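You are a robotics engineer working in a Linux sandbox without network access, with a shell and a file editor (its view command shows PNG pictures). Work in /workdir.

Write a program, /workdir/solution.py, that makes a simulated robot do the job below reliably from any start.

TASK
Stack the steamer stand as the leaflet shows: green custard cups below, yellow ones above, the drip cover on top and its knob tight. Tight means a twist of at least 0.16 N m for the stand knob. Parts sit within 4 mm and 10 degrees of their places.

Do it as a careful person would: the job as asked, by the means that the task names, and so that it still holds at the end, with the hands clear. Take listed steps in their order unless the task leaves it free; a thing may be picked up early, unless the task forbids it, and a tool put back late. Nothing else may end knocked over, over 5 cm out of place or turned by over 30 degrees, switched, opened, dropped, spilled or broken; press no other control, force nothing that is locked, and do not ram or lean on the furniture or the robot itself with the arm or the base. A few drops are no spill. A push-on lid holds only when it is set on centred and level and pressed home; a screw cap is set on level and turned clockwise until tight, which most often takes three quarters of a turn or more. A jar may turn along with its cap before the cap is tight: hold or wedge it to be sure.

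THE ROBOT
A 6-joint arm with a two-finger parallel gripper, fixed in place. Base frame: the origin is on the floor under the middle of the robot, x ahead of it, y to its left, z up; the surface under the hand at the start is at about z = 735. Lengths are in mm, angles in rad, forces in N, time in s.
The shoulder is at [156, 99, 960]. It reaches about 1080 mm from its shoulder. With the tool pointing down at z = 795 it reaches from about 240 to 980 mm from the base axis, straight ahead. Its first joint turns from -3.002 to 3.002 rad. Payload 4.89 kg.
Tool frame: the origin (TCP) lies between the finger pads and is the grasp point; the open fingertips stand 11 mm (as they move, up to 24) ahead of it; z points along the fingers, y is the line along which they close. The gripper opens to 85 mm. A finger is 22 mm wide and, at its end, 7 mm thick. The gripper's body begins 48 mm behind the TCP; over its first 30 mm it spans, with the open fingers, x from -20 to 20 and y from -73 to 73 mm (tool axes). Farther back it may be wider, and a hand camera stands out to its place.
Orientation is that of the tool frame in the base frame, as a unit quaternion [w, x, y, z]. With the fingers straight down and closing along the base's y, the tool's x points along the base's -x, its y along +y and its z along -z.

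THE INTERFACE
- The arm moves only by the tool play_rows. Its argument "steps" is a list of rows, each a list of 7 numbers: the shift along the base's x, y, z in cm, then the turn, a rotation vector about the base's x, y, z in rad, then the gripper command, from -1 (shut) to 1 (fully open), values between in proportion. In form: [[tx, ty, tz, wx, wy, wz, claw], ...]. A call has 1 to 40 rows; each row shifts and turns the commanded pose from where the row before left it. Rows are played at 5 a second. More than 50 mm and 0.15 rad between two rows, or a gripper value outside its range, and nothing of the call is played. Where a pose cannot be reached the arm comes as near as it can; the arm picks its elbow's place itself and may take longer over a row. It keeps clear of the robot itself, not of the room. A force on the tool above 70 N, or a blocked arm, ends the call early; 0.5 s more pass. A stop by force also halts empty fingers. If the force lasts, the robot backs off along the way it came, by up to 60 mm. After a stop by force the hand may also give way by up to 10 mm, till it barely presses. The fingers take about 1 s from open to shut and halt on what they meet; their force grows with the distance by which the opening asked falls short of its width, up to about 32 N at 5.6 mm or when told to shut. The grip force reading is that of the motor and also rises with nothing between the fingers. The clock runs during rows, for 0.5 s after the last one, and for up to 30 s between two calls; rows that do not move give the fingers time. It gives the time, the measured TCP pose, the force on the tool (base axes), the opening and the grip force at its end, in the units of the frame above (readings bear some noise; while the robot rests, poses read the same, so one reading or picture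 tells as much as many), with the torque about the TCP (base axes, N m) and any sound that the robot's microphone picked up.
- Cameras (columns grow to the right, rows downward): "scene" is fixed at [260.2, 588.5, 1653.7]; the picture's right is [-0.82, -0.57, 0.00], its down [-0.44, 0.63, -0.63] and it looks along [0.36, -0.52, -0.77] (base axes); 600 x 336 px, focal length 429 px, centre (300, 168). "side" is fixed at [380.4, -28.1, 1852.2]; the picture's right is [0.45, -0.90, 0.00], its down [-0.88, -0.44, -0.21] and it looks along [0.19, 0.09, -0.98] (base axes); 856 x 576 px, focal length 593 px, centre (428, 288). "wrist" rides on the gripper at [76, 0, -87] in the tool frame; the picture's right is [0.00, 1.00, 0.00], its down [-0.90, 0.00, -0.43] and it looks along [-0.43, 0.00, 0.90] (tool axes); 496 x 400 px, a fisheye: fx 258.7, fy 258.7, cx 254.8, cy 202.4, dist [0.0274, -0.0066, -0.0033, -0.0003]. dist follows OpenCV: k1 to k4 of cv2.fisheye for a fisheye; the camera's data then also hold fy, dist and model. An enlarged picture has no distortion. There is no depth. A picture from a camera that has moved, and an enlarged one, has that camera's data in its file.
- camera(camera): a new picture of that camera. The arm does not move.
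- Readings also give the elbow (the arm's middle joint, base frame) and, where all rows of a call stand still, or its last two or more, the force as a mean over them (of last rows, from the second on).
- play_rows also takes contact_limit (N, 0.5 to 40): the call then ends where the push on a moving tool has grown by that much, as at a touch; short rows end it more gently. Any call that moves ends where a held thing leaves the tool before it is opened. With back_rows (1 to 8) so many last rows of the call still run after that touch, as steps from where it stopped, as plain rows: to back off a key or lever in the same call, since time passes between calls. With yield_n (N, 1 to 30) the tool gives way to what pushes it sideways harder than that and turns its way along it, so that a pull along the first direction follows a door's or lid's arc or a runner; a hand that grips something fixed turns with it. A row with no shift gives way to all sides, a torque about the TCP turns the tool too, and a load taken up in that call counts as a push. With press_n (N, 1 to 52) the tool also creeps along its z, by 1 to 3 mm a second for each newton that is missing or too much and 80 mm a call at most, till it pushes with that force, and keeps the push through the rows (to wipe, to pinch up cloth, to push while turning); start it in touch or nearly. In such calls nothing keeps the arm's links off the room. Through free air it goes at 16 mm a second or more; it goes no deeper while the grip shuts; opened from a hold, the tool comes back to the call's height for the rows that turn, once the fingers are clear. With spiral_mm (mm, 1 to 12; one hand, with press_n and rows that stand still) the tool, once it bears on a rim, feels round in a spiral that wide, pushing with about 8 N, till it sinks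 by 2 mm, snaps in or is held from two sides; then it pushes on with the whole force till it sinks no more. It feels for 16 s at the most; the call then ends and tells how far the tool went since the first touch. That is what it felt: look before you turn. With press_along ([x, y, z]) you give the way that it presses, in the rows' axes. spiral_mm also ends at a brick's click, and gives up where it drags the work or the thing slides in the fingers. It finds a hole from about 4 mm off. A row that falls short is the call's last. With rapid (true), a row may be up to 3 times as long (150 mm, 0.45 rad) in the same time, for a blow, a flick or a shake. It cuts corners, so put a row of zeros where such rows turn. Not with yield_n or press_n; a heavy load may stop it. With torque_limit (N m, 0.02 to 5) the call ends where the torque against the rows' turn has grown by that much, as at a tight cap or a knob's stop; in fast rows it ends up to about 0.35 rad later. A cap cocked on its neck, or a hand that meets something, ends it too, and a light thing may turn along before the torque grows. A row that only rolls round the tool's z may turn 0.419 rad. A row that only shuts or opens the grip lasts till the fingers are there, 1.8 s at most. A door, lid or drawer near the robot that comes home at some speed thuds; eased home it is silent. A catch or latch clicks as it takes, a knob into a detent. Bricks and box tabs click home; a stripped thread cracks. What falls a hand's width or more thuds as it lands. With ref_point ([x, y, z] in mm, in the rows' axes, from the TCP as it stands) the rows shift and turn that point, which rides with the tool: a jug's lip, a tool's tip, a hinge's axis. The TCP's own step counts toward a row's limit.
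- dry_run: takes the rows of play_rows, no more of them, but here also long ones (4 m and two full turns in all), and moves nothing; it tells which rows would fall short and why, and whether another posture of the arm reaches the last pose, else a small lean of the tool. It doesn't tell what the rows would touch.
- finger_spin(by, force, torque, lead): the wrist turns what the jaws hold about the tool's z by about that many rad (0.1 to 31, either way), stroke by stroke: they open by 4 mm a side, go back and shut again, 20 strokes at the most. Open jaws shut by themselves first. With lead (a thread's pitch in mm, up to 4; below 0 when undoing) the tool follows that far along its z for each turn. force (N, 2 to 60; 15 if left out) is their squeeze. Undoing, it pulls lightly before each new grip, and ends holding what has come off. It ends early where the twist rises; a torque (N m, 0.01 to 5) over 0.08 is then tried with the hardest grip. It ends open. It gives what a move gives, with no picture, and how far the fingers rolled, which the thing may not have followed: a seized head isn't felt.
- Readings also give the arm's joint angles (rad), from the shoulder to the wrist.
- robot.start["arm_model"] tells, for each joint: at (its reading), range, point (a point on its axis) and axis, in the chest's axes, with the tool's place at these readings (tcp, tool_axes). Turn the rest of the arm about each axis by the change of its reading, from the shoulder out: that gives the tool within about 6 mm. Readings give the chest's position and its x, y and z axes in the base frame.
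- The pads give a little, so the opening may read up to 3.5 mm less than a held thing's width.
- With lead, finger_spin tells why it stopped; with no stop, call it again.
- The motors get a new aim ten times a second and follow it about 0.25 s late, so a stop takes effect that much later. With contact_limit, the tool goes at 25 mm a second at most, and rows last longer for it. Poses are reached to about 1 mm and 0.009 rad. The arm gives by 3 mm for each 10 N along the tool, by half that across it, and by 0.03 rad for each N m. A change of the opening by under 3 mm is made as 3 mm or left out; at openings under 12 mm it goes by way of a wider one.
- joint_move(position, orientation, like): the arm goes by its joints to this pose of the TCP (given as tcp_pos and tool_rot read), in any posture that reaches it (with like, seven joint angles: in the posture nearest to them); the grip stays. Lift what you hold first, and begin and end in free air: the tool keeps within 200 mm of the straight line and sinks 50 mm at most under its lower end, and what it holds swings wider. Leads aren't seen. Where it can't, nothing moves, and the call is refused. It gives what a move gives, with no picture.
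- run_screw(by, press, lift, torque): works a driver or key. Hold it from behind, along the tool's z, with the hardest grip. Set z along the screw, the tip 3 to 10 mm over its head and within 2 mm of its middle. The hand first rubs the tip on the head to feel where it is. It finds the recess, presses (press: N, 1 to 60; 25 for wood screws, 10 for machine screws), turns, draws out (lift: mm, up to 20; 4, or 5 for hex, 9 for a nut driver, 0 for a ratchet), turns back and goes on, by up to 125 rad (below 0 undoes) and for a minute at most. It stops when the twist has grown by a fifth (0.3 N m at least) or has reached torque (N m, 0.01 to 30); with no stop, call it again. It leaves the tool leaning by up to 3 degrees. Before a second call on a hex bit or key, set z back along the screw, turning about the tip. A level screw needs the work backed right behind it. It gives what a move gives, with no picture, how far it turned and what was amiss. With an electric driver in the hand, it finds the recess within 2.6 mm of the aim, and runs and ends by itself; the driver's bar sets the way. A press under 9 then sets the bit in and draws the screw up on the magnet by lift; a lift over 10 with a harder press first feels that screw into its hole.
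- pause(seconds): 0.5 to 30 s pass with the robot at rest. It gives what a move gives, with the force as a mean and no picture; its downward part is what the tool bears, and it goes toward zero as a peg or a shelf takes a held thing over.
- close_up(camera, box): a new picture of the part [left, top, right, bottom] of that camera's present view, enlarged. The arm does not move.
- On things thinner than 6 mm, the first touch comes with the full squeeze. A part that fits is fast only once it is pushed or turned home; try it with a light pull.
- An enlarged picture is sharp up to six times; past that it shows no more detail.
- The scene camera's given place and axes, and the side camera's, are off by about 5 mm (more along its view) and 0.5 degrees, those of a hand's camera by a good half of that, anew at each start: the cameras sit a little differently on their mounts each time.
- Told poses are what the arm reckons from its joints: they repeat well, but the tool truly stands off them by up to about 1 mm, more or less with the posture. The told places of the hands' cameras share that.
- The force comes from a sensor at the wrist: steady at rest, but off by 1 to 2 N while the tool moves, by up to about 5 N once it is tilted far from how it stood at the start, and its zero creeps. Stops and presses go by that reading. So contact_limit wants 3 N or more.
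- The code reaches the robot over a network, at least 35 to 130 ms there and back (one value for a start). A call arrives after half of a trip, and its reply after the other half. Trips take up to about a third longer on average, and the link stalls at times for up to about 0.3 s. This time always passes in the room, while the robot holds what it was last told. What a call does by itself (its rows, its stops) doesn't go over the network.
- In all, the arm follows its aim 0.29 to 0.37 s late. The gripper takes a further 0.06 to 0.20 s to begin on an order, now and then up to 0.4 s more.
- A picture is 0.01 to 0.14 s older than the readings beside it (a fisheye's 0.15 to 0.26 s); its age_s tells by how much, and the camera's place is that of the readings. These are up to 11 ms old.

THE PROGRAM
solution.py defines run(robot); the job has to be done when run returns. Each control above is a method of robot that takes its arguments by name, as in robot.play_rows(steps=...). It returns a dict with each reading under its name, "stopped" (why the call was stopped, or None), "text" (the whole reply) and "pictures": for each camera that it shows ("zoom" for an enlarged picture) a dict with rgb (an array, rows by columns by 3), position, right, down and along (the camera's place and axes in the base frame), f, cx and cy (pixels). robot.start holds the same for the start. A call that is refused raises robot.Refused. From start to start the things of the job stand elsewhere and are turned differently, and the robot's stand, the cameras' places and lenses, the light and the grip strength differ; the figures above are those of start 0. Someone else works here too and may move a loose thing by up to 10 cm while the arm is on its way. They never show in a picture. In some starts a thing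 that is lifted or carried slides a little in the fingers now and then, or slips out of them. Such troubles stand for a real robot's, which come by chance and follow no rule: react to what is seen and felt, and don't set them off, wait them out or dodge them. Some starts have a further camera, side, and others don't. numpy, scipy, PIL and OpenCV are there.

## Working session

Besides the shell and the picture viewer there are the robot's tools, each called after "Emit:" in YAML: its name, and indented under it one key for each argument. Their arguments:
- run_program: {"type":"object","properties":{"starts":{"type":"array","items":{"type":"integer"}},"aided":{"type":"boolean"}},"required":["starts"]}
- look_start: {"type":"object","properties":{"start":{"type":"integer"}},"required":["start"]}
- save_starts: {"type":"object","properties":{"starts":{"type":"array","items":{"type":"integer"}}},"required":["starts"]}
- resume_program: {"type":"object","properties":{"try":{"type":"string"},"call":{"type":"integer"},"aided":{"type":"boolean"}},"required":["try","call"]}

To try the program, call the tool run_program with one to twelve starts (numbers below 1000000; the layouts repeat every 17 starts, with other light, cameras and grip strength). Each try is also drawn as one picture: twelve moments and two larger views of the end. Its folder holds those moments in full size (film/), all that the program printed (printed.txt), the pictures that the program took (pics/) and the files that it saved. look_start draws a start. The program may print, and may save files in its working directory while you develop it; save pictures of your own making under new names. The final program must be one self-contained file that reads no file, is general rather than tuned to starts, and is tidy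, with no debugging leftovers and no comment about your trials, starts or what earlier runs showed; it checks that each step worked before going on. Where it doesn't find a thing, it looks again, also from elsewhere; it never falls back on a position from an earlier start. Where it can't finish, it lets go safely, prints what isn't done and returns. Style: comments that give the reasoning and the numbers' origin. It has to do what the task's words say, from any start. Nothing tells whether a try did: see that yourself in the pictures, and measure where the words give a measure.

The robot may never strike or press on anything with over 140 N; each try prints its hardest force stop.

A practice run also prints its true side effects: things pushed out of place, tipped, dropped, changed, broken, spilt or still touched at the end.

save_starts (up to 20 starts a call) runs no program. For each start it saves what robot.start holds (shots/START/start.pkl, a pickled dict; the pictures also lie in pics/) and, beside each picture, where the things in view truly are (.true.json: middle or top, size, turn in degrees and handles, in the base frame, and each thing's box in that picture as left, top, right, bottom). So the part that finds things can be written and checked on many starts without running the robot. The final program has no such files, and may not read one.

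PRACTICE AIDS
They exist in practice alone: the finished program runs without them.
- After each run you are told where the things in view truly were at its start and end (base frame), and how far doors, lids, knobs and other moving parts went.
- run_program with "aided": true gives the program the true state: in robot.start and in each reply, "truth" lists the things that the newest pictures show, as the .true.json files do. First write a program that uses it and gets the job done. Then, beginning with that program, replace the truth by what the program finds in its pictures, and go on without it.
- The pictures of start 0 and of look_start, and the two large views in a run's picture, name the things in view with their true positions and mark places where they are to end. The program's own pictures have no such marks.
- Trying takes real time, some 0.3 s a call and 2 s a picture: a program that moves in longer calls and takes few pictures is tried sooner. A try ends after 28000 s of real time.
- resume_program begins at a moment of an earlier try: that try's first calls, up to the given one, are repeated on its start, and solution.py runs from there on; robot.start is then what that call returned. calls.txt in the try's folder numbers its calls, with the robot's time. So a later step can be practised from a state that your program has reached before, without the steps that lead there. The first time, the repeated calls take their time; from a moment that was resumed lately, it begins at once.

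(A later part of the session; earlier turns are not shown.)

```bash
cd /workdir && cat src/a_parts.py src/b_vision.py
```

```text
"""Stack the steamer stand in the order of its leaflet and screw the knob tight.

The hand camera does the seeing. Wide pictures tell where the parts lie; in enlarged
ones a part's known outline is fitted to the edges, which gives its pose to a few tenths
of a millimetre. A part is measured on the table just before it is gripped, in the fingers
just before it is set, and on the stand afterwards.

Lengths are in mm and angles in rad. A pose is a 4 x 4 matrix in the base frame; a part's
own frame lies in the middle of its underside, with z up.
"""
from contextlib import suppress
from dataclasses import dataclass
from itertools import product

import cv2
import numpy as np
from scipy.ndimage import gaussian_filter1d, map_coordinates
from scipy.optimize import least_squares
from scipy.spatial.transform import Rotation


# ---------------------------------------------------------------------------- the parts
# All sizes of parts were measured in calibrated close-ups.

@dataclass(frozen=True)
class Kind:
    name: str
    colour: str
    solids: tuple       # convex pieces, each as (radius, height) rings from the bottom up
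    width: float = 0.0  # between the pads
    tips: float = 0.0   # height of the fingertips over the underside, when it is gripped

    @property
    def waist(self):
        """Height of the middle of its topmost piece, which is the one that is gripped."""
        return np.mean([z for r, z in self.solids[-1] if r > 0.49 * self.width])

    @property
    def radius(self):
        return max(r for solid in self.solids for r, _ in solid)

    @property
    def height(self):
        return max(z for solid in self.solids for _, z in solid)


def tube(length):
    return (((10.3, 0), (11, 0.7), (11, length - 0.7), (10.3, length)),)


CUP_SOLIDS = (((18, 0), (20, 2), (20, 14)), ((23.5, 14), (24, 14.5), (24, 28.8), (23, 30)))
SHORT = Kind("short spacer", "black", tube(20), 22, 4)
LONG = Kind("long spacer", "red", tube(30), 22, 10)
GREEN = Kind("green cup", "green", CUP_SOLIDS, 48, 16.5)   # tips stay over the shoulder
YELLOW = Kind("yellow cup", "yellow", CUP_SOLIDS, 48, 16.5)
KNOB = Kind("knob", "black", (((10, 0), (10, 14)), ((15.3, 13.7), (15.3, 25.2), (8, 29))), 31, 11)
TIER = Kind("cup tier", "steel", (((80, 0), (80, 3)), ((12, 3), (12, 18))), 24, 5)
COVER = Kind("drip cover", "steel",
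             (((80, 0), (80, 2.5), (50, 10), (13, 14)), ((13, 14), (13, 30))), 26, 16)
FOOT = Kind("foot", "steel", (((71.2, 0), (71.2, 9), (10, 14)),))
POST = Kind("post", "post", (((5.7, 14), (5.7, 134), (3, 150.5)),))
CUPS = (GREEN, YELLOW)
DISCS = (TIER, COVER, FOOT)
LOOK_ALIKE = {GREEN: YELLOW, YELLOW: GREEN, SHORT: KNOB, KNOB: SHORT}  # from afar

POST_HALF = 4.0       # the post is square, and so is a tier's bore, with 0.3 mm of play a side
SHOULDER = 134.0      # here the square ends and the round, threaded stub begins
POST_TOP = 150.5
HOLE_CIRCLE = 50.0    # the cups' holes lie on the diagonals of the square
HOLE_RADIUS = 20.9
CUP_SHOULDER = 14.0

# The leaflet's steps, each with the height of the part's underside over the table: the sum
# of what lies below it. Cups hang by their shoulder; the cover's rim hangs below its hub.
# The knob is first set on the start of its thread, and then screwed down onto the cover.
STEPS = ([(SHORT, 14), (TIER, 34)] + [(GREEN, 23)] * 4 + [(LONG, 52), (TIER, 82)]
         + [(YELLOW, 71)] * 4 + [(SHORT, 100), (COVER, 109), (KNOB, 145)])
KNOB_SEAT = 139.0

# The leaflet is an A3 board that leans back on a prop.
LEAFLET_HALF, LEAFLET_HEIGHT, LEAFLET_DEPTH, LEAFLET_LEAN = 212.0, 275.0, 165.0, 0.49


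# ---------------------------------------------------------------------------- geometry

def pose_of(position=(0, 0, 0), turn=(0, 0, 0)):
    pose = np.eye(4)
    pose[:3, :3] = Rotation.from_rotvec(turn).as_matrix()
    pose[:3, 3] = position
    return pose


def upright(xy, z, yaw=0.0):
    return pose_of((xy[0], xy[1], z), (0, 0, yaw))


def hand_pose(xy, z, yaw, lean=0.0):
    """Fingers down, closing across the heading `yaw` and leaning toward it; the camera trails."""
    return upright(xy, z, yaw) @ pose_of(turn=(0, np.pi - lean, 0))


def raised(pose, by):
    return pose_of((0, 0, by)) @ pose


def backed(pose, by):
    return pose @ pose_of((0, 0, -by))


def turn_between(a, b):
    return Rotation.from_matrix(b[:3, :3] @ a[:3, :3].T).as_rotvec()


def apply(pose, points):
    return np.asarray(points, float) @ pose[:3, :3].T + pose[:3, 3]


def inverse(pose):
    return np.linalg.inv(pose)


def wrap(angle, period=2 * np.pi):
    return (angle + period / 2) % period - period / 2


def heading(angle):
    return np.array([np.cos(angle), np.sin(angle)])


def yaw_of(pose):
    """Turn about the vertical, read from the y axis: a hand leans about that axis only."""
    return np.arctan2(-pose[0, 1], pose[1, 1])


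def lean_of(hand):
    return np.arctan2(hand[:2, 2] @ heading(yaw_of(hand)), -hand[2, 2])


def tilt_of(part):
    return np.arccos(np.clip(part[2, 2], -1, 1))


def apart(a, b):
    return float(np.hypot(a[0] - b[0], a[1] - b[1]))


def ring(radius, z, count, centre=(0, 0)):
    """Points of a level circle, anticlockwise."""
    a = np.arange(count) * 2 * np.pi / count
    return np.c_[centre[0] + radius * np.cos(a), centre[1] + radius * np.sin(a), np.full(count, z)]


def solid_points(solid, count=48):
    return np.vstack([ring(r, z, count) for r, z in solid])


def part_points(kind):
    """Points all over a part, also across a disc's underside."""
    rings = [circle for solid in kind.solids for circle in solid]
    rings += [(r, 0) for r in np.arange(kind.solids[0][0][0], 0, -14)]
    return np.vstack([ring(r, z, 16 + int(r / 2)) for r, z in rings])


def rested(kind, pose, xy, z):
    """The shift that brings a part's middle over xy and its lowest point to the height z."""
    middle, lowest = apply(pose, (0, 0, kind.height / 2)), apply(pose, part_points(kind))[:, 2].min()
    return pose_of((xy[0] - middle[0], xy[1] - middle[1], z - lowest))


def box_points(low, high, pitch):
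    """A lattice over the faces of a box."""
    axes = [np.linspace(a, b, 2 + int(abs(b - a) / pitch)) for a, b in zip(low, high)]
    points = np.array(list(product(*axes)))
    return points[((points == low) | (points == high)).any(1)]


# ---------------------------------------------------------------------------- the hand's shape

FINGER_HALF = 11.5
PALM = 48.0  # the gripper's body begins so far behind the TCP
WIDE = 82.0  # and from here on it is wide enough to meet the post from a cup's hole (by touch)


def tips_ahead(opening):
    """How far the fingertips stand ahead of the TCP; measured by touching the table."""
    return float(np.interp(opening, [22, 32, 48, 60, 85], [24.2, 23.3, 21.3, 18.5, 10.7]))


def finger_boxes(opening):
    """Boxes (low corner, high corner; tool frame) round the pads, fingers, links and palm."""
    half, tip = opening / 2, tips_ahead(opening)
    left = [((-FINGER_HALF, half, tip - 38), (FINGER_HALF, half + 8, tip)),
            ((-8, half + 7, tip - 45), (8, half + 16, tip - 8)),
            ((-19.5, half - 1, tip - 62), (19.5, half + 24, tip - 40)),
            ((-20, 13, -80), (20, min(73, half + 52), tip - 52))]
    right = [((a[0], -b[1], a[2]), (b[0], -a[1], b[2])) for a, b in left]
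    return left + right + [((-20, -40, -80), (20, 40, -PALM))]


def hand_points(opening):
    """Points all over the hand. The fixed cameras show what lies behind the palm:
    a round body, the camera, its bracket and a plug."""
    boxes = finger_boxes(opening) + [((58, -18, -112), (98, 18, -70)),
                                     ((35, -15, -150), (80, 15, -100)),
                                     ((-62, -20, -150), (-35, 20, -WIDE))]
    return np.vstack([box_points(low, high, 9) for low, high in boxes]
                     + [ring(45, z, 24) for z in np.arange(-WIDE, -200, -12)])


# ---------------------------------------------------------------------------- pictures

WOOD = np.array([200.0, 140.0, 101.0])  # the table top under neutral light

# Mixes of red, green and blue that are higher on a part than on all that may lie behind it.
# The post's polished sides mirror the table, so they are darker than the steel round them.
CONTRAST = {"steel": (-0.4, 0, 1), "post": (0.2, 0, -1), "black": (-1, 0, 0),
            "red": (1, -1.6, 0), "yellow": (0, 1, -1.3), "green": (-0.6, 1, -0.4)}


def camera_pose(picture):
    axes = np.array([picture["right"], picture["down"], picture["along"]], float).T
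    return pose_of(picture["position"], Rotation.from_matrix(axes).as_rotvec())


def project(lens, pose, points):
    """Pixels (column, row) of points in the base frame."""
    x, y, z = apply(inverse(pose), np.atleast_2d(points)).T
    if lens.get("model") == "fisheye":
        off = np.hypot(x, y) + 1e-9
        angle = np.minimum(np.arctan2(off, z), 1.4)
        scale = angle * np.polyval([*lens["dist"][::-1], 1], angle ** 2) / off
    else:
        scale = 1 / np.maximum(z, 1.0)
    return np.c_[lens["cx"] + lens["f"] * x * scale,
                 lens["cy"] + lens.get("fy", lens["f"]) * y * scale] - 0.5


def white_balance(rgb):
    """Channel gains that bring the table, the main orange thing in view, to its own colour."""
    pixels = rgb.reshape(-1, 3).astype(float) + 1
    r, g, b = pixels.T
    wood = (r < 250) & (r > 70) & (g < 0.85 * r) & (g > 0.55 * r) & (b < 0.88 * g) & (b > 0.5 * g)
    if wood.mean() < 0.03:
        return np.ones(3)
    return WOOD / WOOD[1] / np.median(pixels[wood] / g[wood, None], axis=0)


class View:
    """A picture, the pose of its camera, and which of its pixels are hidden by known things."""

    def __init__(self, picture, pose, gains, tool=None):
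        self.lens = picture
        # Clipped again after the gains, so that what is burnt out stays white.
        self.rgb = np.minimum(picture["rgb"] * np.float32(gains / min(gains)), 255)
        self.pose, self.tool = pose, tool
        self.hidden = np.zeros(self.rgb.shape[:2], np.uint8)
        if picture.get("model") == "fisheye":  # its corners are black
            v, u = np.indices(self.hidden.shape)
            self.hidden[np.hypot(u - picture["cx"], v - picture["cy"]) > 1.05 * picture["f"]] = 1

    def project(self, points, pose=None):
        return project(self.lens, self.pose if pose is None else pose, points)

    def pixels_per_mm(self, point):
        return self.lens["f"] / np.linalg.norm(point - self.pose[:3, 3])

    def shows(self, pixels):
        rows, columns = self.hidden.shape
        u, v = np.round(pixels).astype(int).T
        inside = (u > 1) & (u < columns - 2) & (v > 1) & (v < rows - 2)
        return inside & (self.hidden[v.clip(0, rows - 1), u.clip(0, columns - 1)] == 0)

    def hide(self, points):
        """Mark the picture of a convex body as telling nothing."""
        hull = cv2.convexHull(np.round(self.project(points).clip(-9999, 9999)).astype(np.int32))
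        cv2.fillConvexPoly(self.hidden, hull, 1)

    def hide_part(self, kind, pose, margin=1.0):
        for solid in kind.solids:
            self.hide(apply(pose, solid_points([(r + margin, z) for r, z in solid])))

    def hide_hand(self, opening):
        for low, high in finger_boxes(opening):
            self.hide(apply(self.tool, box_points(low, high, 15)))

    def colours(self):
        """Masks by material. Ratios of channels, taken against the wood's, ignore shade."""
        r, g, b = (cv2.GaussianBlur(self.rgb, (0, 0), 0.6) + 4).transpose(2, 0, 1)
        greener = np.log(g / r) - np.log(WOOD[1] / WOOD[0])
        bluer = np.log(b / g) - np.log(WOOD[2] / WOOD[1])
        wood = (abs(greener + 0.02) < 0.21) & (abs(greener - 0.5 * bluer) < 0.2) & (bluer > -0.6)
        wood &= r > 0.4 * np.median(r[wood]) if wood.any() else False
        near_sum, near_count = (cv2.blur(np.float32(m), (51, 51)) for m in (r * wood, wood))
        light = (near_sum + 1.5) / (near_count + 0.01)  # of the wood nearby, else 150
        red = (greener < -0.42) & (bluer > -0.3)
        tinted = (greener - bluer > 0.25) & (greener > 0.05) & (r > 0.25 * light)
        black = (r < np.where(greener > 0.18, 0.7, 0.55) * light) & ~red & ~tinted
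        return {"wood": wood & ~black & ~tinted, "black": black, "red": red,
                "green": tinted & (greener > 0.39), "yellow": tinted & (greener <= 0.39),
                "steel": (greener > 0.19) & (bluer > 0.15) & ~black & ~tinted}

    def plan(self, xs, ys, z):
        """The masks as they lie on a level plane, and "seen" for where that plane is in view."""
        x, y = np.meshgrid(xs, ys)
        pixels = self.project(np.c_[x.ravel(), y.ravel(), np.full(x.size, z)])
        eye = self.pose[:3, 3]
        steep = np.hypot(x - eye[0], y - eye[1]) < 1.9 * (eye[2] - z)
        seen = self.shows(pixels).reshape(x.shape) & steep
        grid = pixels.reshape(*x.shape, 2).astype(np.float32)
        plan = {name: seen & (cv2.remap(np.float32(mask), grid, None, cv2.INTER_LINEAR) > 0.5)
                for name, mask in self.colours().items()}
        # Wood that is cut off from the table top is floor or other furniture.
        _, labels = cv2.connectedComponents(np.uint8(plan["wood"]))
        if labels.any():
            plan["wood"] = labels == 1 + np.bincount(labels.ravel())[1:].argmax()
        plan["seen"] = seen
        return plan


# ---------------------------------------------------------------------------- finding parts

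CELL = 2.0  # mm to a cell of a plan


@dataclass(eq=False)
class Part:
    """A loose part on the table."""
    kind: Kind
    xy: np.ndarray
    yaw: float = 0.0
    slant: float = 0.0  # how slantwise it was seen, and so how rough its place is
    sure: bool = False  # whether a close-up has told its kind
    failures: int = 0
    seen: View = None   # the picture that it was found in


def share(mask, seen, kernel):
    """At each cell: the share of `mask` in the kernel's seen cells, and the share that is seen."""
    kernel = np.float32(kernel) / kernel.sum()
    hits, known = (cv2.filter2D(np.float32(m), -1, kernel, borderType=cv2.BORDER_CONSTANT)
                   for m in (mask, seen))
    return hits / np.maximum(known, 1e-3), known


def annulus(inner, outer):
    span = np.arange(-int(outer / CELL) - 1, int(outer / CELL) + 2) * CELL
    distance = np.hypot(*np.meshgrid(span, span))
    return (distance >= inner) & (distance <= outer)


def plan_under(view, z):
    eye = view.pose[:3, 3]
    span = np.arange(-1.7, 1.7, CELL / (eye[2] - z)) * (eye[2] - z)
    return eye[0] + span, eye[1] + span, view.plan(eye[0] + span, eye[1] + span, z)


def rim_score(plan, radius):
    """At each cell: how well a circle round it has steel just inside and wood just outside."""
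    inside, known = share(plan["steel"], plan["seen"], annulus(radius - 6, radius - 1))
    outside, _ = share(plan["wood"], plan["seen"], annulus(radius + 2, radius + 7))
    return inside * outside * (known > 0.7)


def find_discs(xs, ys, plan):
    """The foot, the cover and the tiers. The foot is smaller; a tier shows wood in its holes."""
< truncated lines 366-370 >
...w, column = np.unravel_index(scores.argmax(), scores.shape)
        xy = np.array([xs[column], ys[row]])
        distance = np.hypot(x - xy[0], y - xy[1])
        scores[:, distance < 100] = 0
        band = plan["seen"] & (abs(distance - HOLE_CIRCLE) < 12)
        holes = band & ~plan["steel"]
        if holes.sum() < 0.25 * band.sum():
            found.append(Part(COVER if large else FOOT, xy))
        elif large:
            # Four holes make a fourth harmonic round the hub; its phase is their turn.
            phase = np.angle(np.exp(4j * np.arctan2(y[holes] - xy[1], x[holes] - xy[0])).sum())
            found.append(Part(TIER, xy, phase / 4 + np.pi / 4))
    return found


def shadow_area(kind, slant):
    """Area of a small part's picture on the table, seen at this tangent from the vertical."""
    tall = kind.height * {KNOB: 0.6, GREEN: 0.7, YELLOW: 0.7}.get(kind, 1.0)
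    blur = 0.8 if kind.colour == "black" else 1.05  # light spreads into what is dark
    return blur * (np.pi * kind.radius ** 2 + 2 * kind.radius * tall * slant)


def find_small(xs, ys, plan, eye, z):
    """Cups, spacers and the knob: patches of their size and colour with wood round them."""
    found = []
    strange = plan["seen"] & ~plan["wood"]
    # Whole patches come first, as glare may bleach a cup's middle; a part that touches
    # something else in the picture still stands out by its own colour.
    for mask in (strange, plan["black"], plan["red"], plan["green"], plan["yellow"]):
        mask = cv2.morphologyEx(np.uint8(mask), cv2.MORPH_OPEN, np.ones((3, 3), np.uint8))
        for contour in cv2.findContours(mask, cv2.RETR_LIST, cv2.CHAIN_APPROX_NONE)[0]:
            hull = cv2.convexHull(contour)
            if not 150 < cv2.contourArea(hull) * CELL ** 2 < 6000:
                continue
            patch = cv2.fillConvexPoly(np.zeros_like(mask), hull, 1)
            near, far = (cv2.dilate(patch, np.ones((n, n), np.uint8)) > 0 for n in (5, 11))
            patch, border = patch > 0, far & ~near
            if (plan["seen"][near].mean() < 0.97 or strange[patch].mean() < 0.75
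                    or plan["wood"][border].mean() < 0.55):
                continue
            rows, columns = np.nonzero(patch)
            offset = np.array([xs[columns].mean(), ys[rows].mean()]) - eye[:2]
            slant = np.linalg.norm(offset) / (eye[2] - z)
            part = {name: plan[name][patch].mean() for name in ("black", "red", "green", "yellow")}
            if part["red"] > 0.3:
                kinds = [LONG]
            elif part["black"] > 0.5:
                kinds = [SHORT, KNOB]
            elif part["green"] + part["yellow"] > 0.1:
                kinds = [GREEN if part["green"] > 0.03 else YELLOW]
            else:
                continue
            area = patch.sum() * CELL ** 2
            shrink = {k: 1 - 0.6 * k.height / (eye[2] - z) for k in kinds}
            misfit = {k: abs(np.log(area * shrink[k] ** 2 / shadow_area(k, slant))) for k in kinds}
            kind = min(kinds, key=misfit.get)
            xy = eye[:2] + offset * shrink[kind]
            allowed = 0.5 if kind.colour == "black" else 0.75  # it may have fallen over
            if misfit[kind] < allowed and all(apart(xy, p.xy) > p.kind.radius + 6 for p in found):
                found.append(Part(kind, xy, slant=slant))
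    return found


def find_parts(view, table):
    """All loose parts that a picture shows, and the plan that they were found in."""
    xs, ys, plan = plan_under(view, table)
    eye = view.pose[:3, 3]
    discs = find_discs(xs, ys, plan)
    for disc in discs:
        offset, rim = disc.xy - eye[:2], disc.kind.solids[0][1][1]
        disc.slant = np.linalg.norm(offset) / (eye[2] - table)
        disc.xy = disc.xy - offset * rim / (eye[2] - table)  # the rim lies over the table
    found = discs + find_small(xs, ys, plan, eye, table)
    return [part for part in found if part.slant < 1.3], (xs, ys, plan)


def find_leaflet(xs, ys, wood, seen, table):
    """Pose of the leaflet's lower edge (x along it, y to the back), or None.

    It is a straight edge of the leaflet's length with wood before it and at both its ends,
    which tells it from the wall and from the edges of the table."""
    cell = xs[1] - xs[0]
    span = np.arange(-int(250 / cell), int(250 / cell) + 1) * cell
    x, y = np.meshgrid(span, span)
    best, pose = 0.2, None
    for yaw in np.radians(np.arange(0, 360, 3.0)):
        along, back = x * np.cos(yaw) + y * np.sin(yaw), y * np.cos(yaw) - x * np.sin(yaw)
        edge = abs(along) < LEAFLET_HALF - 5
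        score = share(seen & ~wood, np.ones_like(seen), edge & (back > 2) & (back < 25))[0]
        score *= share(wood, seen, edge & (back < -2) & (back > -25))[0]
        for side in (-1, 1):
            end = (abs(side * along - LEAFLET_HALF - 17) < 12) & (back > 0) & (back < 30)
            score *= share(wood, seen, end)[0]
        if score.max() > best:
            row, column = np.unravel_index(score.argmax(), score.shape)
            best, pose = score.max(), upright((xs[column], ys[row]), table, yaw)
    return pose


# ---------------------------------------------------------------------------- fitting outlines
# An edge model gives points on a part (own frame) and, in the picture, the normals that
# lead from the part's own colour outward.

def normals_of(view, pose, points, tangents, outward):
    pixels = view.project(apply(pose, points))
    along, out = (view.project(apply(pose, points + 0.01 * d)) - pixels for d in (tangents, outward))
    normals = np.c_[along[:, 1], -along[:, 0]] / (np.linalg.norm(along, axis=1)[:, None] + 1e-12)
    return normals * np.sign((normals * out).sum(1))[:, None]


def disc_edges(view, kind, pose):
    """Rims of the upper faces. The walls below them mirror the wood and don't count."""
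    circles = [((0, 0), kind.radius, kind.solids[0][1][1], 120, 1)]
    if kind is COVER:
        circles.append(((0, 0), 6.3, 28.8, 20, -1))
    if kind is TIER:
        for a in np.arange(4) * np.pi / 2:
            circles.append((HOLE_CIRCLE * heading(a + np.pi / 4), HOLE_RADIUS, 3, 32, -1))
            circles += [(r * heading(a), 2.4, 3, 6, -1) for r in (28, 42, 56, 70)]  # steam holes
    points = np.vstack([ring(r, z, n, centre) for centre, r, z, n, _ in circles])
    outward = np.vstack([ring(sign, 0, n) for _, _, _, n, sign in circles])
    return points, normals_of(view, pose, points, np.cross(outward, (0, 0, 1)), outward)


def post_edges(view, kind, pose):
    """The border of those sides of the post that face the camera."""
    eye = apply(inverse(pose), view.pose[:3, 3])
    up = np.array([0.0, 0.0, 1.0])
    edges = []
    for face in ring(1, 0, 4):
        if eye @ face <= POST_HALF:
            continue
        across = np.cross(up, face)
        edges += [(POST_HALF * face + s * across + SHOULDER * up, across, up)
                  for s in np.linspace(-3.5, 3.5, 24)]
        for side in (across, -across):
            if eye @ side <= POST_HALF:
                edges += [(POST_HALF * (face + side) + z * up, up, side)
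                          for z in np.linspace(105, SHOULDER - 1, 24)]
    points, tangents, outward = np.array(edges).reshape(-1, 3, 3).transpose(1, 0, 2)
    return points, normals_of(view, pose, points, tangents, outward)


def outline_edges(view, kind, pose):
    """The silhouette of a turned part: its pieces' hulls, where no other piece covers them."""
    pieces = []
    for solid in kind.solids:
        points = solid_points(solid, 96)
        pixels = np.float32(view.project(apply(pose, points)))
        order = cv2.convexHull(pixels, returnPoints=False)[:, 0]
        pieces.append((points[order], pixels[order]))
    all_points, all_normals = [], []
    for points, pixels in pieces:
        closed, steps = np.vstack([points, points[:1]]), np.roll(pixels, -1, 0) - pixels
        way = np.r_[0, np.cumsum(np.linalg.norm(steps, axis=1))]
        at = np.linspace(0, way[-1], 120, endpoint=False)
        samples = np.array([np.interp(at, way, c) for c in closed.T]).T
        tangents = steps[np.searchsorted(way, at, "right") - 1]
        normals = np.c_[tangents[:, 1], -tangents[:, 0]] / np.linalg.norm(tangents, axis=1)[:, None]
        seen_at = view.project(apply(pose, samples))
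        normals *= np.sign(((seen_at - pixels.mean(0)) * normals).sum(1))[:, None]
        free = [all(other is pixels or cv2.pointPolygonTest(other, tuple(p), True) < -1
                    for _, other in pieces) for p in seen_at]
        all_points.append(samples[free])
        all_normals.append(normals[free])
    return np.vstack(all_points), np.vstack(all_normals)


@dataclass
class Fit:
    pose: np.ndarray
    quality: float       # share of the outline in view that lies on an edge
    points: np.ndarray   # these are the points that do, with their edges and normals
    edges: np.ndarray
    normals: np.ndarray

    def good(self, least=0.55):
        return self.quality > least and len(self.points) >= 25


def search_edges(view, image, pixels, normals, span):
    """The steepest fall of the image along each normal, within `span` pixels."""
    steps = np.arange(-span - 3, span + 3.1, 0.5)
    line = pixels[:, None] + steps[None, :, None] * normals[:, None]
    profile = map_coordinates(image, [line[..., 1], line[..., 0]], order=1, mode="nearest")
    blur = max(2.0, span / 5)
    fall = -gaussian_filter1d(profile, blur, axis=1, order=1) * blur * 2.5  # height of a step
    fall *= view.shows(line.reshape(-1, 2)).reshape(fall.shape)
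    peak = fall[:, 5:-5].argmax(1) + 5
    before, top, after = (fall[np.arange(len(pixels)), peak + k] for k in (-1, 0, 1))
    shift = ((before - after) / np.minimum(before - 2 * top + after, -1e-9)).clip(-1, 1)
    return pixels + (steps[peak] + 0.25 * shift)[:, None] * normals, top > 7  # over the grain


def fit_pose(view, kind, start, spread, search=4.0, frame=None):
    """Fit a part's outline to the picture, beginning at the pose `start`.

    `spread` tells how far the pose may be off: three shifts and three turns, along and about
    the axes of `frame` (by default the base's, through the part). Edges are sought up to
    `search` mm away at first, and ever nearer as the fit settles."""
    model = disc_edges if kind in DISCS else post_edges if kind is POST else outline_edges
    image = cv2.GaussianBlur(view.rgb @ np.float32(CONTRAST[kind.colour]), (0, 0), 0.8)
    frame = pose_of(start[:3, 3]) if frame is None else frame
    spread = np.maximum(spread, 1e-6)
    local = inverse(frame) @ start
    scale = view.pixels_per_mm(apply(start, (0, 0, SHOULDER if kind is POST else 10)))
    near = max(1.3 if kind is KNOB else 0.35, 0.8 / scale)  # the knob's lobes swing by 1 mm

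    def posed(x):
        return frame @ pose_of(x[:3] * spread[:3], x[3:] * spread[3:]) @ local

    x = np.zeros(6)
    for span in np.geomspace(max(search, 2 * near), 2 * near, 6):
        points, normals = model(view, kind, posed(x))
        pixels = view.project(apply(posed(x), points))
        shown = view.shows(pixels)
        if shown.sum() < 12:
            return Fit(start, 0.0, points[:0], pixels[:0], normals[:0])
        edges, found = search_edges(view, image, pixels[shown], normals[shown], span * scale)
        points, normals, edges = points[shown][found], normals[shown][found], edges[found]

        def misses(x):
            return ((view.project(apply(posed(x), points)) - edges) * normals).sum(1) / scale

        # Neighbouring edge points err alike, so all together count as 20 good to 0.1 mm.
        trust = 20 / 0.1 ** 2 / shown.sum()
        slopes = np.array([misses(x + 1e-3 * d) - misses(x) for d in np.eye(6)]).T / 1e-3
        for _ in range(5):
            miss = misses(x)
            weighted = slopes.T * trust / (1 + (miss / (0.3 * span)) ** 2) ** 2
            x = x - np.linalg.solve(weighted @ slopes + np.eye(6), weighted @ miss + x)
    on = abs(misses(x)) < near
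    return Fit(posed(x), on.sum() / shown.sum(), points[on], edges[on], normals[on])


def fit_standing(view, kind, rough):
    return fit_pose(view, kind, rough, (6, 6, 0.7, 0, 0, 0.1 * (kind is TIER)), 8)


def fit_fallen(view, kind, rough):
    """A part that was dropped may lie any way up, on the table or on something else."""
    turns = [np.eye(4)]
    if kind not in DISCS:
        turns += [upright((0, 0), 0, top) @ pose_of(turn=(0, np.pi / 2, 0))
                  for top in np.arange(16) * np.pi / 8] + [pose_of(turn=(0, np.pi, 0))]
    fits = []
    for (height, leeway), turn in product(((0, 0.7), (8, 8)), turns):
        pose = rested(kind, rough @ turn, rough[:2, 3], rough[2, 3] + height) @ rough @ turn
        middle = pose_of(apply(pose, (0, 0, kind.height / 2)))
        fit = fit_pose(view, kind, pose, (6, 6, leeway, 0.15, 0.15, 0.2), 10, middle)
        fits.append((fit.quality - 0.1 * (height > 0), fit))  # more freedom always fits better
    return max(fits, key=lambda pair: pair[0])[1]


def cup_kind(view, pose):
    """By the edge that is uppermost, which glare doesn't bleach: the ratio of green to red
    is 1.25 on a green cup and 0.75 on a yellow one."""
    points = apply(pose, np.vstack([ring(22, 29.5, 60), ring(19, 1, 60)]))
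    pixels = view.project(points[points[:, 2].argsort()[-60:]])
    u, v = np.round(pixels[view.shows(pixels)]).astype(int).T
    return GREEN if np.median(view.rgb[v, u, 1] - view.rgb[v, u, 0]) > 0 else YELLOW


def fit_post(view, foot):
    """The post, whose place is known from the foot and whose turn is tried all round."""
    fits = [fit_pose(view, POST, upright(foot[:2, 3], foot[2, 3], yaw),
                     (0.7, 0.7, 0.5, 0, 0, 0.2), 1.5) for yaw in np.radians(np.arange(0, 90, 10))]
    return max(fits, key=lambda fit: fit.quality)


def solve_mount(shots, table):
    """Correction of the hand camera's told pose, from one tier seen with several turns of the hand.

    An error of the mount turns with the hand while the tier stays, which tells the two apart."""
    first = shots[0][1].pose
    tier = upright(first[:2, 3], table, yaw_of(first))
    # Mount: as the robot's data sheet has it. Tier: flat on the table, whose height is known.
    spread = np.array([3, 3, 3, 0.006, 0.006, 0.006, 10, 10, 0.2, 0.003, 0.003, 0.1])

    def misses(x):
        mount, shift = (pose_of(v[:3], v[3:]) for v in np.split(x * spread, 2))
        parts = [x]
        for view, fit in shots:
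            pixels = view.project(apply(tier @ shift, fit.points), view.pose @ mount)
            miss = ((pixels - fit.edges) * fit.normals).sum(1) / view.pixels_per_mm(tier[:3, 3])
            parts.append(miss / 0.1 * np.sqrt(20 / len(miss)))
        return np.concatenate(parts)

    result = least_squares(misses, np.zeros(12))
    x = result.x * spread
    error = np.sqrt(np.sum(result.fun[12:] ** 2) / (20 * len(shots))) * 0.1
    return pose_of(x[:3], x[3:6]), error
```

```bash
cd /workdir && cat src/c_arm.py src/d_world.py
```

```text
# ---------------------------------------------------------------------------- the arm

class Trouble(Exception):
    """Something didn't go as planned; the step begins anew, with a fresh look."""


class Arm:
    """Moves the hand, and tells which poses it can reach."""

    ROW_TURN = 0.14   # a row may turn by 0.15 rad,
    ROW_ROLL = 0.4    # or by 0.419 about the tool's own axis
    TWIST = 2.8       # the last joint ends at 2.96 rad
    BENT = 0.3        # an elbow that is straighter than this follows badly

    def __init__(self, robot):
        self.robot, self.reading, self.claw = robot, robot.start, 1.0
        model = robot.start["arm_model"]
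        chest = pose_of(robot.start["chest position"])
        chest[:3, :3] = np.transpose(robot.start["chest axes"])
        real = np.any(model["axis"], axis=1)  # one of the seven joints only fills a gap
        self.points = apply(chest, model["point"])[real]
        self.axes = (np.array(model["axis"]) @ chest[:3, :3].T)[real]
        self.at, self.limits = np.array(model["at"])[real], np.array(model["range"])[real]
        self.home = self.pose
        self.centre = self.points[0, :2]
        self.sidestep = (self.points[5] - self.points[0]) @ self.axes[1]

    @property
    def pose(self):
        w, x, y, z = self.reading["tool_rot"]
        return pose_of(self.reading["tcp_pos"], Rotation.from_quat([x, y, z, w]).as_rotvec())

    @property
    def opening(self):
        return self.reading["opening"]

    def azimuth(self, xy):
        return np.arctan2(xy[1] - self.centre[1], xy[0] - self.centre[0])

    def bearing(self, xy):
        """The first joint's angle with the hand at xy, which lies beside the arm's plane."""
        return self.azimuth(xy) - np.arcsin(self.sidestep / max(apart(xy, self.centre), 200))

    def to_polar(self, pose):
        """(radius, azimuth, z, twist of the wrist, lean). Straight lines between such
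        coordinates keep clear of the robot's body and of the ends of the last joint."""
        xy = pose[:2, 3]
        return np.array([apart(xy, self.centre), self.azimuth(xy), pose[2, 3],
                         wrap(yaw_of(pose) - self.bearing(xy)), lean_of(pose)])

    def from_polar(self, radius, azimuth, z, twist, lean=0.0):
        xy = self.centre + radius * heading(azimuth)
        return hand_pose(xy, z, self.bearing(xy) + twist, lean)

    def forward(self, angles):
        pose, points, axes = np.eye(4), [], []
        for point, axis, angle in zip(self.points, self.axes, angles - self.at):
            points.append(apply(pose, point))
            axes.append(pose[:3, :3] @ axis)
            pose = pose @ pose_of(point, axis * angle) @ pose_of(-point)
        return pose @ self.home, np.array(points), np.array(axes)

    def links(self, pose):
        """Points along the arm from the elbow on, or None if the pose is out of easy reach."""
        angles = self.at.copy()
        angles[0], angles[5] = self.bearing(pose[:2, 3]), -self.to_polar(pose)[3]
        for _ in range(15):
            reached, points, axes = self.forward(angles)
            miss = np.r_[pose[:3, 3] - reached[:3, 3], 300 * turn_between(reached, pose)]
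            if np.linalg.norm(miss) < 1:
                inside = (angles > self.limits[:, 0] + 0.05) & (angles < self.limits[:, 1] - 0.05)
                if not inside.all() or angles[2] < self.BENT or abs(angles[5]) > self.TWIST + 0.08:
                    return None
                wrist = points[5] - axes[5] * ((points[5] - points[4]) @ axes[5])
                chain = [points[2], points[3], points[4], wrist, points[5]]
                return np.vstack([np.linspace(a, b, 9) for a, b in zip(chain, chain[1:])])
            slopes = np.c_[np.cross(axes, reached[:3, 3] - points), 300 * axes].T
            step = np.linalg.solve(slopes.T @ slopes + 10 * np.eye(6), slopes.T @ miss)
            angles += step / max(1, abs(step).max() / 0.5)
        return None

    def play(self, rows, **limits):
        """Play rows of shift (mm) and turn; tells whether they ran to their end."""
        steps = [[*map(float, np.divide(row, (10, 10, 10, 1, 1, 1))), self.claw] for row in rows]
        for first in range(0, len(steps), 40):
            self.reading = self.robot.play_rows(steps=steps[first:first + 40], **limits)
            if self.reading["stopped"] or "out of reach" in self.reading["text"]:
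                return False
        return True

    def rows_to(self, poses, stride):
        """Rows begin at the measured pose, so that no error piles up."""
        rows, last = [], self.pose
        for pose in poses:
            shift, turn = pose[:3, 3] - last[:3, 3], turn_between(last, pose)
            count = int(np.ceil(max(np.linalg.norm(shift) / stride,
                                    np.linalg.norm(turn) / self.ROW_TURN, 1e-9)))
            rows += [np.r_[shift, turn] / count] * count
            last = pose
        return rows

    def move(self, *poses, stride=40.0):
        """Through free air. The last rows stand still: the arm lags, and a picture is old."""
        if not self.play(self.rows_to(poses, stride) + [np.zeros(6)] * 3):
            raise Trouble(f"a move fell short ({self.reading['stopped'] or 'out of reach'})")

    def feel(self, pose, limit=5.0, stride=3.0):
        """Slowly toward a pose, until something pushes back; tells whether it got there."""
        return self.play(self.rows_to([pose], stride), contact_limit=limit)

    def roll(self, twist, **limits):
        """Turn the plumb hand to this twist of the wrist; a lower one is clockwise from above."""
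        angle = twist - self.to_polar(self.pose)[3]
        count = int(abs(angle) / self.ROW_ROLL) + 1
        return self.play([np.r_[0, 0, 0, -self.pose[:3, 2] * angle / count]] * count, **limits)

    def grip(self, width):
        self.claw = float(np.clip(width / 42.5 - 1, -1, 1))
        self.play([np.zeros(6)] * 2)


class Eye:
    """The hand camera."""

    def __init__(self, arm):
        self.arm = arm
        self.lens = arm.robot.start["pictures"]["wrist"]
        self.told = inverse(arm.pose) @ camera_pose(self.lens)
        self.mount = np.eye(4)  # how it truly sits, against its told pose
        self.gains = white_balance(self.lens["rgb"])

    def view(self, picture):
        told = camera_pose(picture)
        view = View(picture, told @ self.mount, self.gains, told @ inverse(self.told))
        view.hide_hand(self.arm.opening)
        return view

    def wide(self):
        return self.view(self.arm.robot.camera(camera="wrist")["pictures"]["wrist"])

    def close_up(self, points, margin):
        """An enlarged picture of these points, with `margin` mm round them."""
        pose = self.arm.pose @ self.told @ self.mount
        pixels = project(self.lens, pose, points)
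        scale = self.lens["f"] / np.linalg.norm(points - pose[:3, 3], axis=1).min()
        size = np.array(self.lens["rgb"].shape[1::-1])
        # A box of 84 pixels is six times enlarged; a smaller one would show no more.
        half = int(np.clip(np.ptp(pixels, axis=0).max() / 2 + margin * scale, 42, size[1] / 2))
        u, v = ((pixels.min(0) + pixels.max(0)) / 2).clip(half, size - half).astype(int).tolist()
        reply = self.arm.robot.close_up(camera="wrist", box=[u - half, v - half, u + half, v + half])
        return self.view(reply["pictures"]["zoom"])


# ---------------------------------------------------------------------------- the table

class World:
    """What is known to be where."""

    PITCH = 6.0  # mm to a cell of the table's map

    def __init__(self):
        self.table = 735.0   # as the task gives it, until the fingers have touched it
        self.loose = []
        self.newest = None   # the last wide picture
        self.leaflet = None
        self.stand = None    # pose of the foot, turned as the post is
        self.stack = []      # (kind, pose on the stand) of what has been set
        self.doubt = 0.0     # how far the stand may be from there
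        self.xs = self.ys = np.arange(-1300, 1300, self.PITCH)
        self.wood = np.zeros((len(self.ys), len(self.xs)), bool)
        self.seen = self.wood.copy()

    def on_stand(self):
        if self.stand is None:
            return []
        return [(kind, self.stand @ pose)
                for kind, pose in [(FOOT, np.eye(4)), (POST, np.eye(4))] + self.stack]

    def take_in(self, view):
        """Bring the map and the list of loose parts up to date with a wide picture."""
        for kind, pose in self.on_stand():
            view.hide_part(kind, pose, 3)
        coarse = view.plan(self.xs, self.ys, self.table)
        self.wood |= coarse["wood"]
        self.seen |= coarse["seen"]
        found, (xs, ys, plan) = find_parts(view, self.table)
        eye = view.pose[:3, 3]
        for old in list(self.loose):
            place = np.hypot(*np.meshgrid(xs - old.xy[0], ys - old.xy[1])) < old.kind.radius + 8
            steep = apart(old.xy, eye) < 1.2 * (eye[2] - self.table)  # else steel mirrors wood
            if steep and plan["wood"][place].mean() > 0.93:
                self.loose.remove(old)
        self.newest = view
        for new in found:
            new.seen = view
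            twins = [old for old in self.loose
                     if apart(old.xy, new.xy) < 0.8 * (old.kind.radius + new.kind.radius) + 4]
            for old in twins:
                if old.sure and new.kind in (old.kind, LOOK_ALIKE.get(old.kind)):
                    new.kind, new.sure = old.kind, True
                elif {old.kind, new.kind} == set(CUPS):
                    old.kind = new.kind = GREEN  # glare bleaches green to yellow, not the reverse
                new.failures, old.seen = max(new.failures, old.failures), view
            if all(new.slant < max(old.slant, 0.9) or apart(old.xy, new.xy) > 15 for old in twins):
                self.loose = [old for old in self.loose if old not in twins] + [new]

    def gaps(self, points, but=None):
        """Distance of each point from all that stands on the table; parts count as cylinders."""
        things = [(kind, pose, self.doubt) for kind, pose in self.on_stand()]
        things += [(part.kind, upright(part.xy, self.table), 0)
                   for part in self.loose if part is not but]
        gaps = np.full(len(points), 200.0)
        for kind, pose, doubt in things:
            beside = np.hypot(*(points[:, :2] - pose[:2, 3]).T) - doubt
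            if beside.min() < kind.radius + 100:
                for radius, top in (circle for solid in kind.solids for circle in solid[1:]):
                    out, over = beside - radius, points[:, 2] - pose[2, 3] - top
                    gaps = np.minimum(gaps, np.hypot(out.clip(0), over.clip(0)))
        if self.leaflet is not None:
            x, y, z = apply(inverse(self.leaflet), points).T
            before = z * np.sin(LEAFLET_LEAN) - y * np.cos(LEAFLET_LEAN)
            gaps = np.minimum(gaps, np.max([abs(x) - LEAFLET_HALF, before, y - LEAFLET_DEPTH,
                                            z - LEAFLET_HEIGHT], axis=0) - 4)  # its place is rough
        return gaps

    def free_spots(self, kind, arm):
        """Bare places for a part, within easy reach: roomy and near ones first."""
        x, y = np.meshgrid(self.xs, self.ys)
        bare = self.wood.copy()
        for xy, radius in ([(part.xy, part.kind.radius) for part in self.loose]
                           + [(self.stand[:2, 3], TIER.radius + 40 + self.doubt)]):
            bare &= np.hypot(x - xy[0], y - xy[1]) > radius
        room = cv2.distanceTransform(np.uint8(bare), cv2.DIST_L2, 5) * self.PITCH - kind.radius
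        radius, here = np.hypot(x - arm.centre[0], y - arm.centre[1]), arm.pose[:2, 3]
        score = np.minimum(room, 45) - 0.05 * np.hypot(x - here[0], y - here[1])
        score[(radius < 380) | (radius > 800) | (room < 8)] = -np.inf
        while np.isfinite(score.max()):
            xy = np.array([x.flat[score.argmax()], y.flat[score.argmax()]])
            score[np.hypot(x - xy[0], y - xy[1]) < 40] = -np.inf
            yield xy
```

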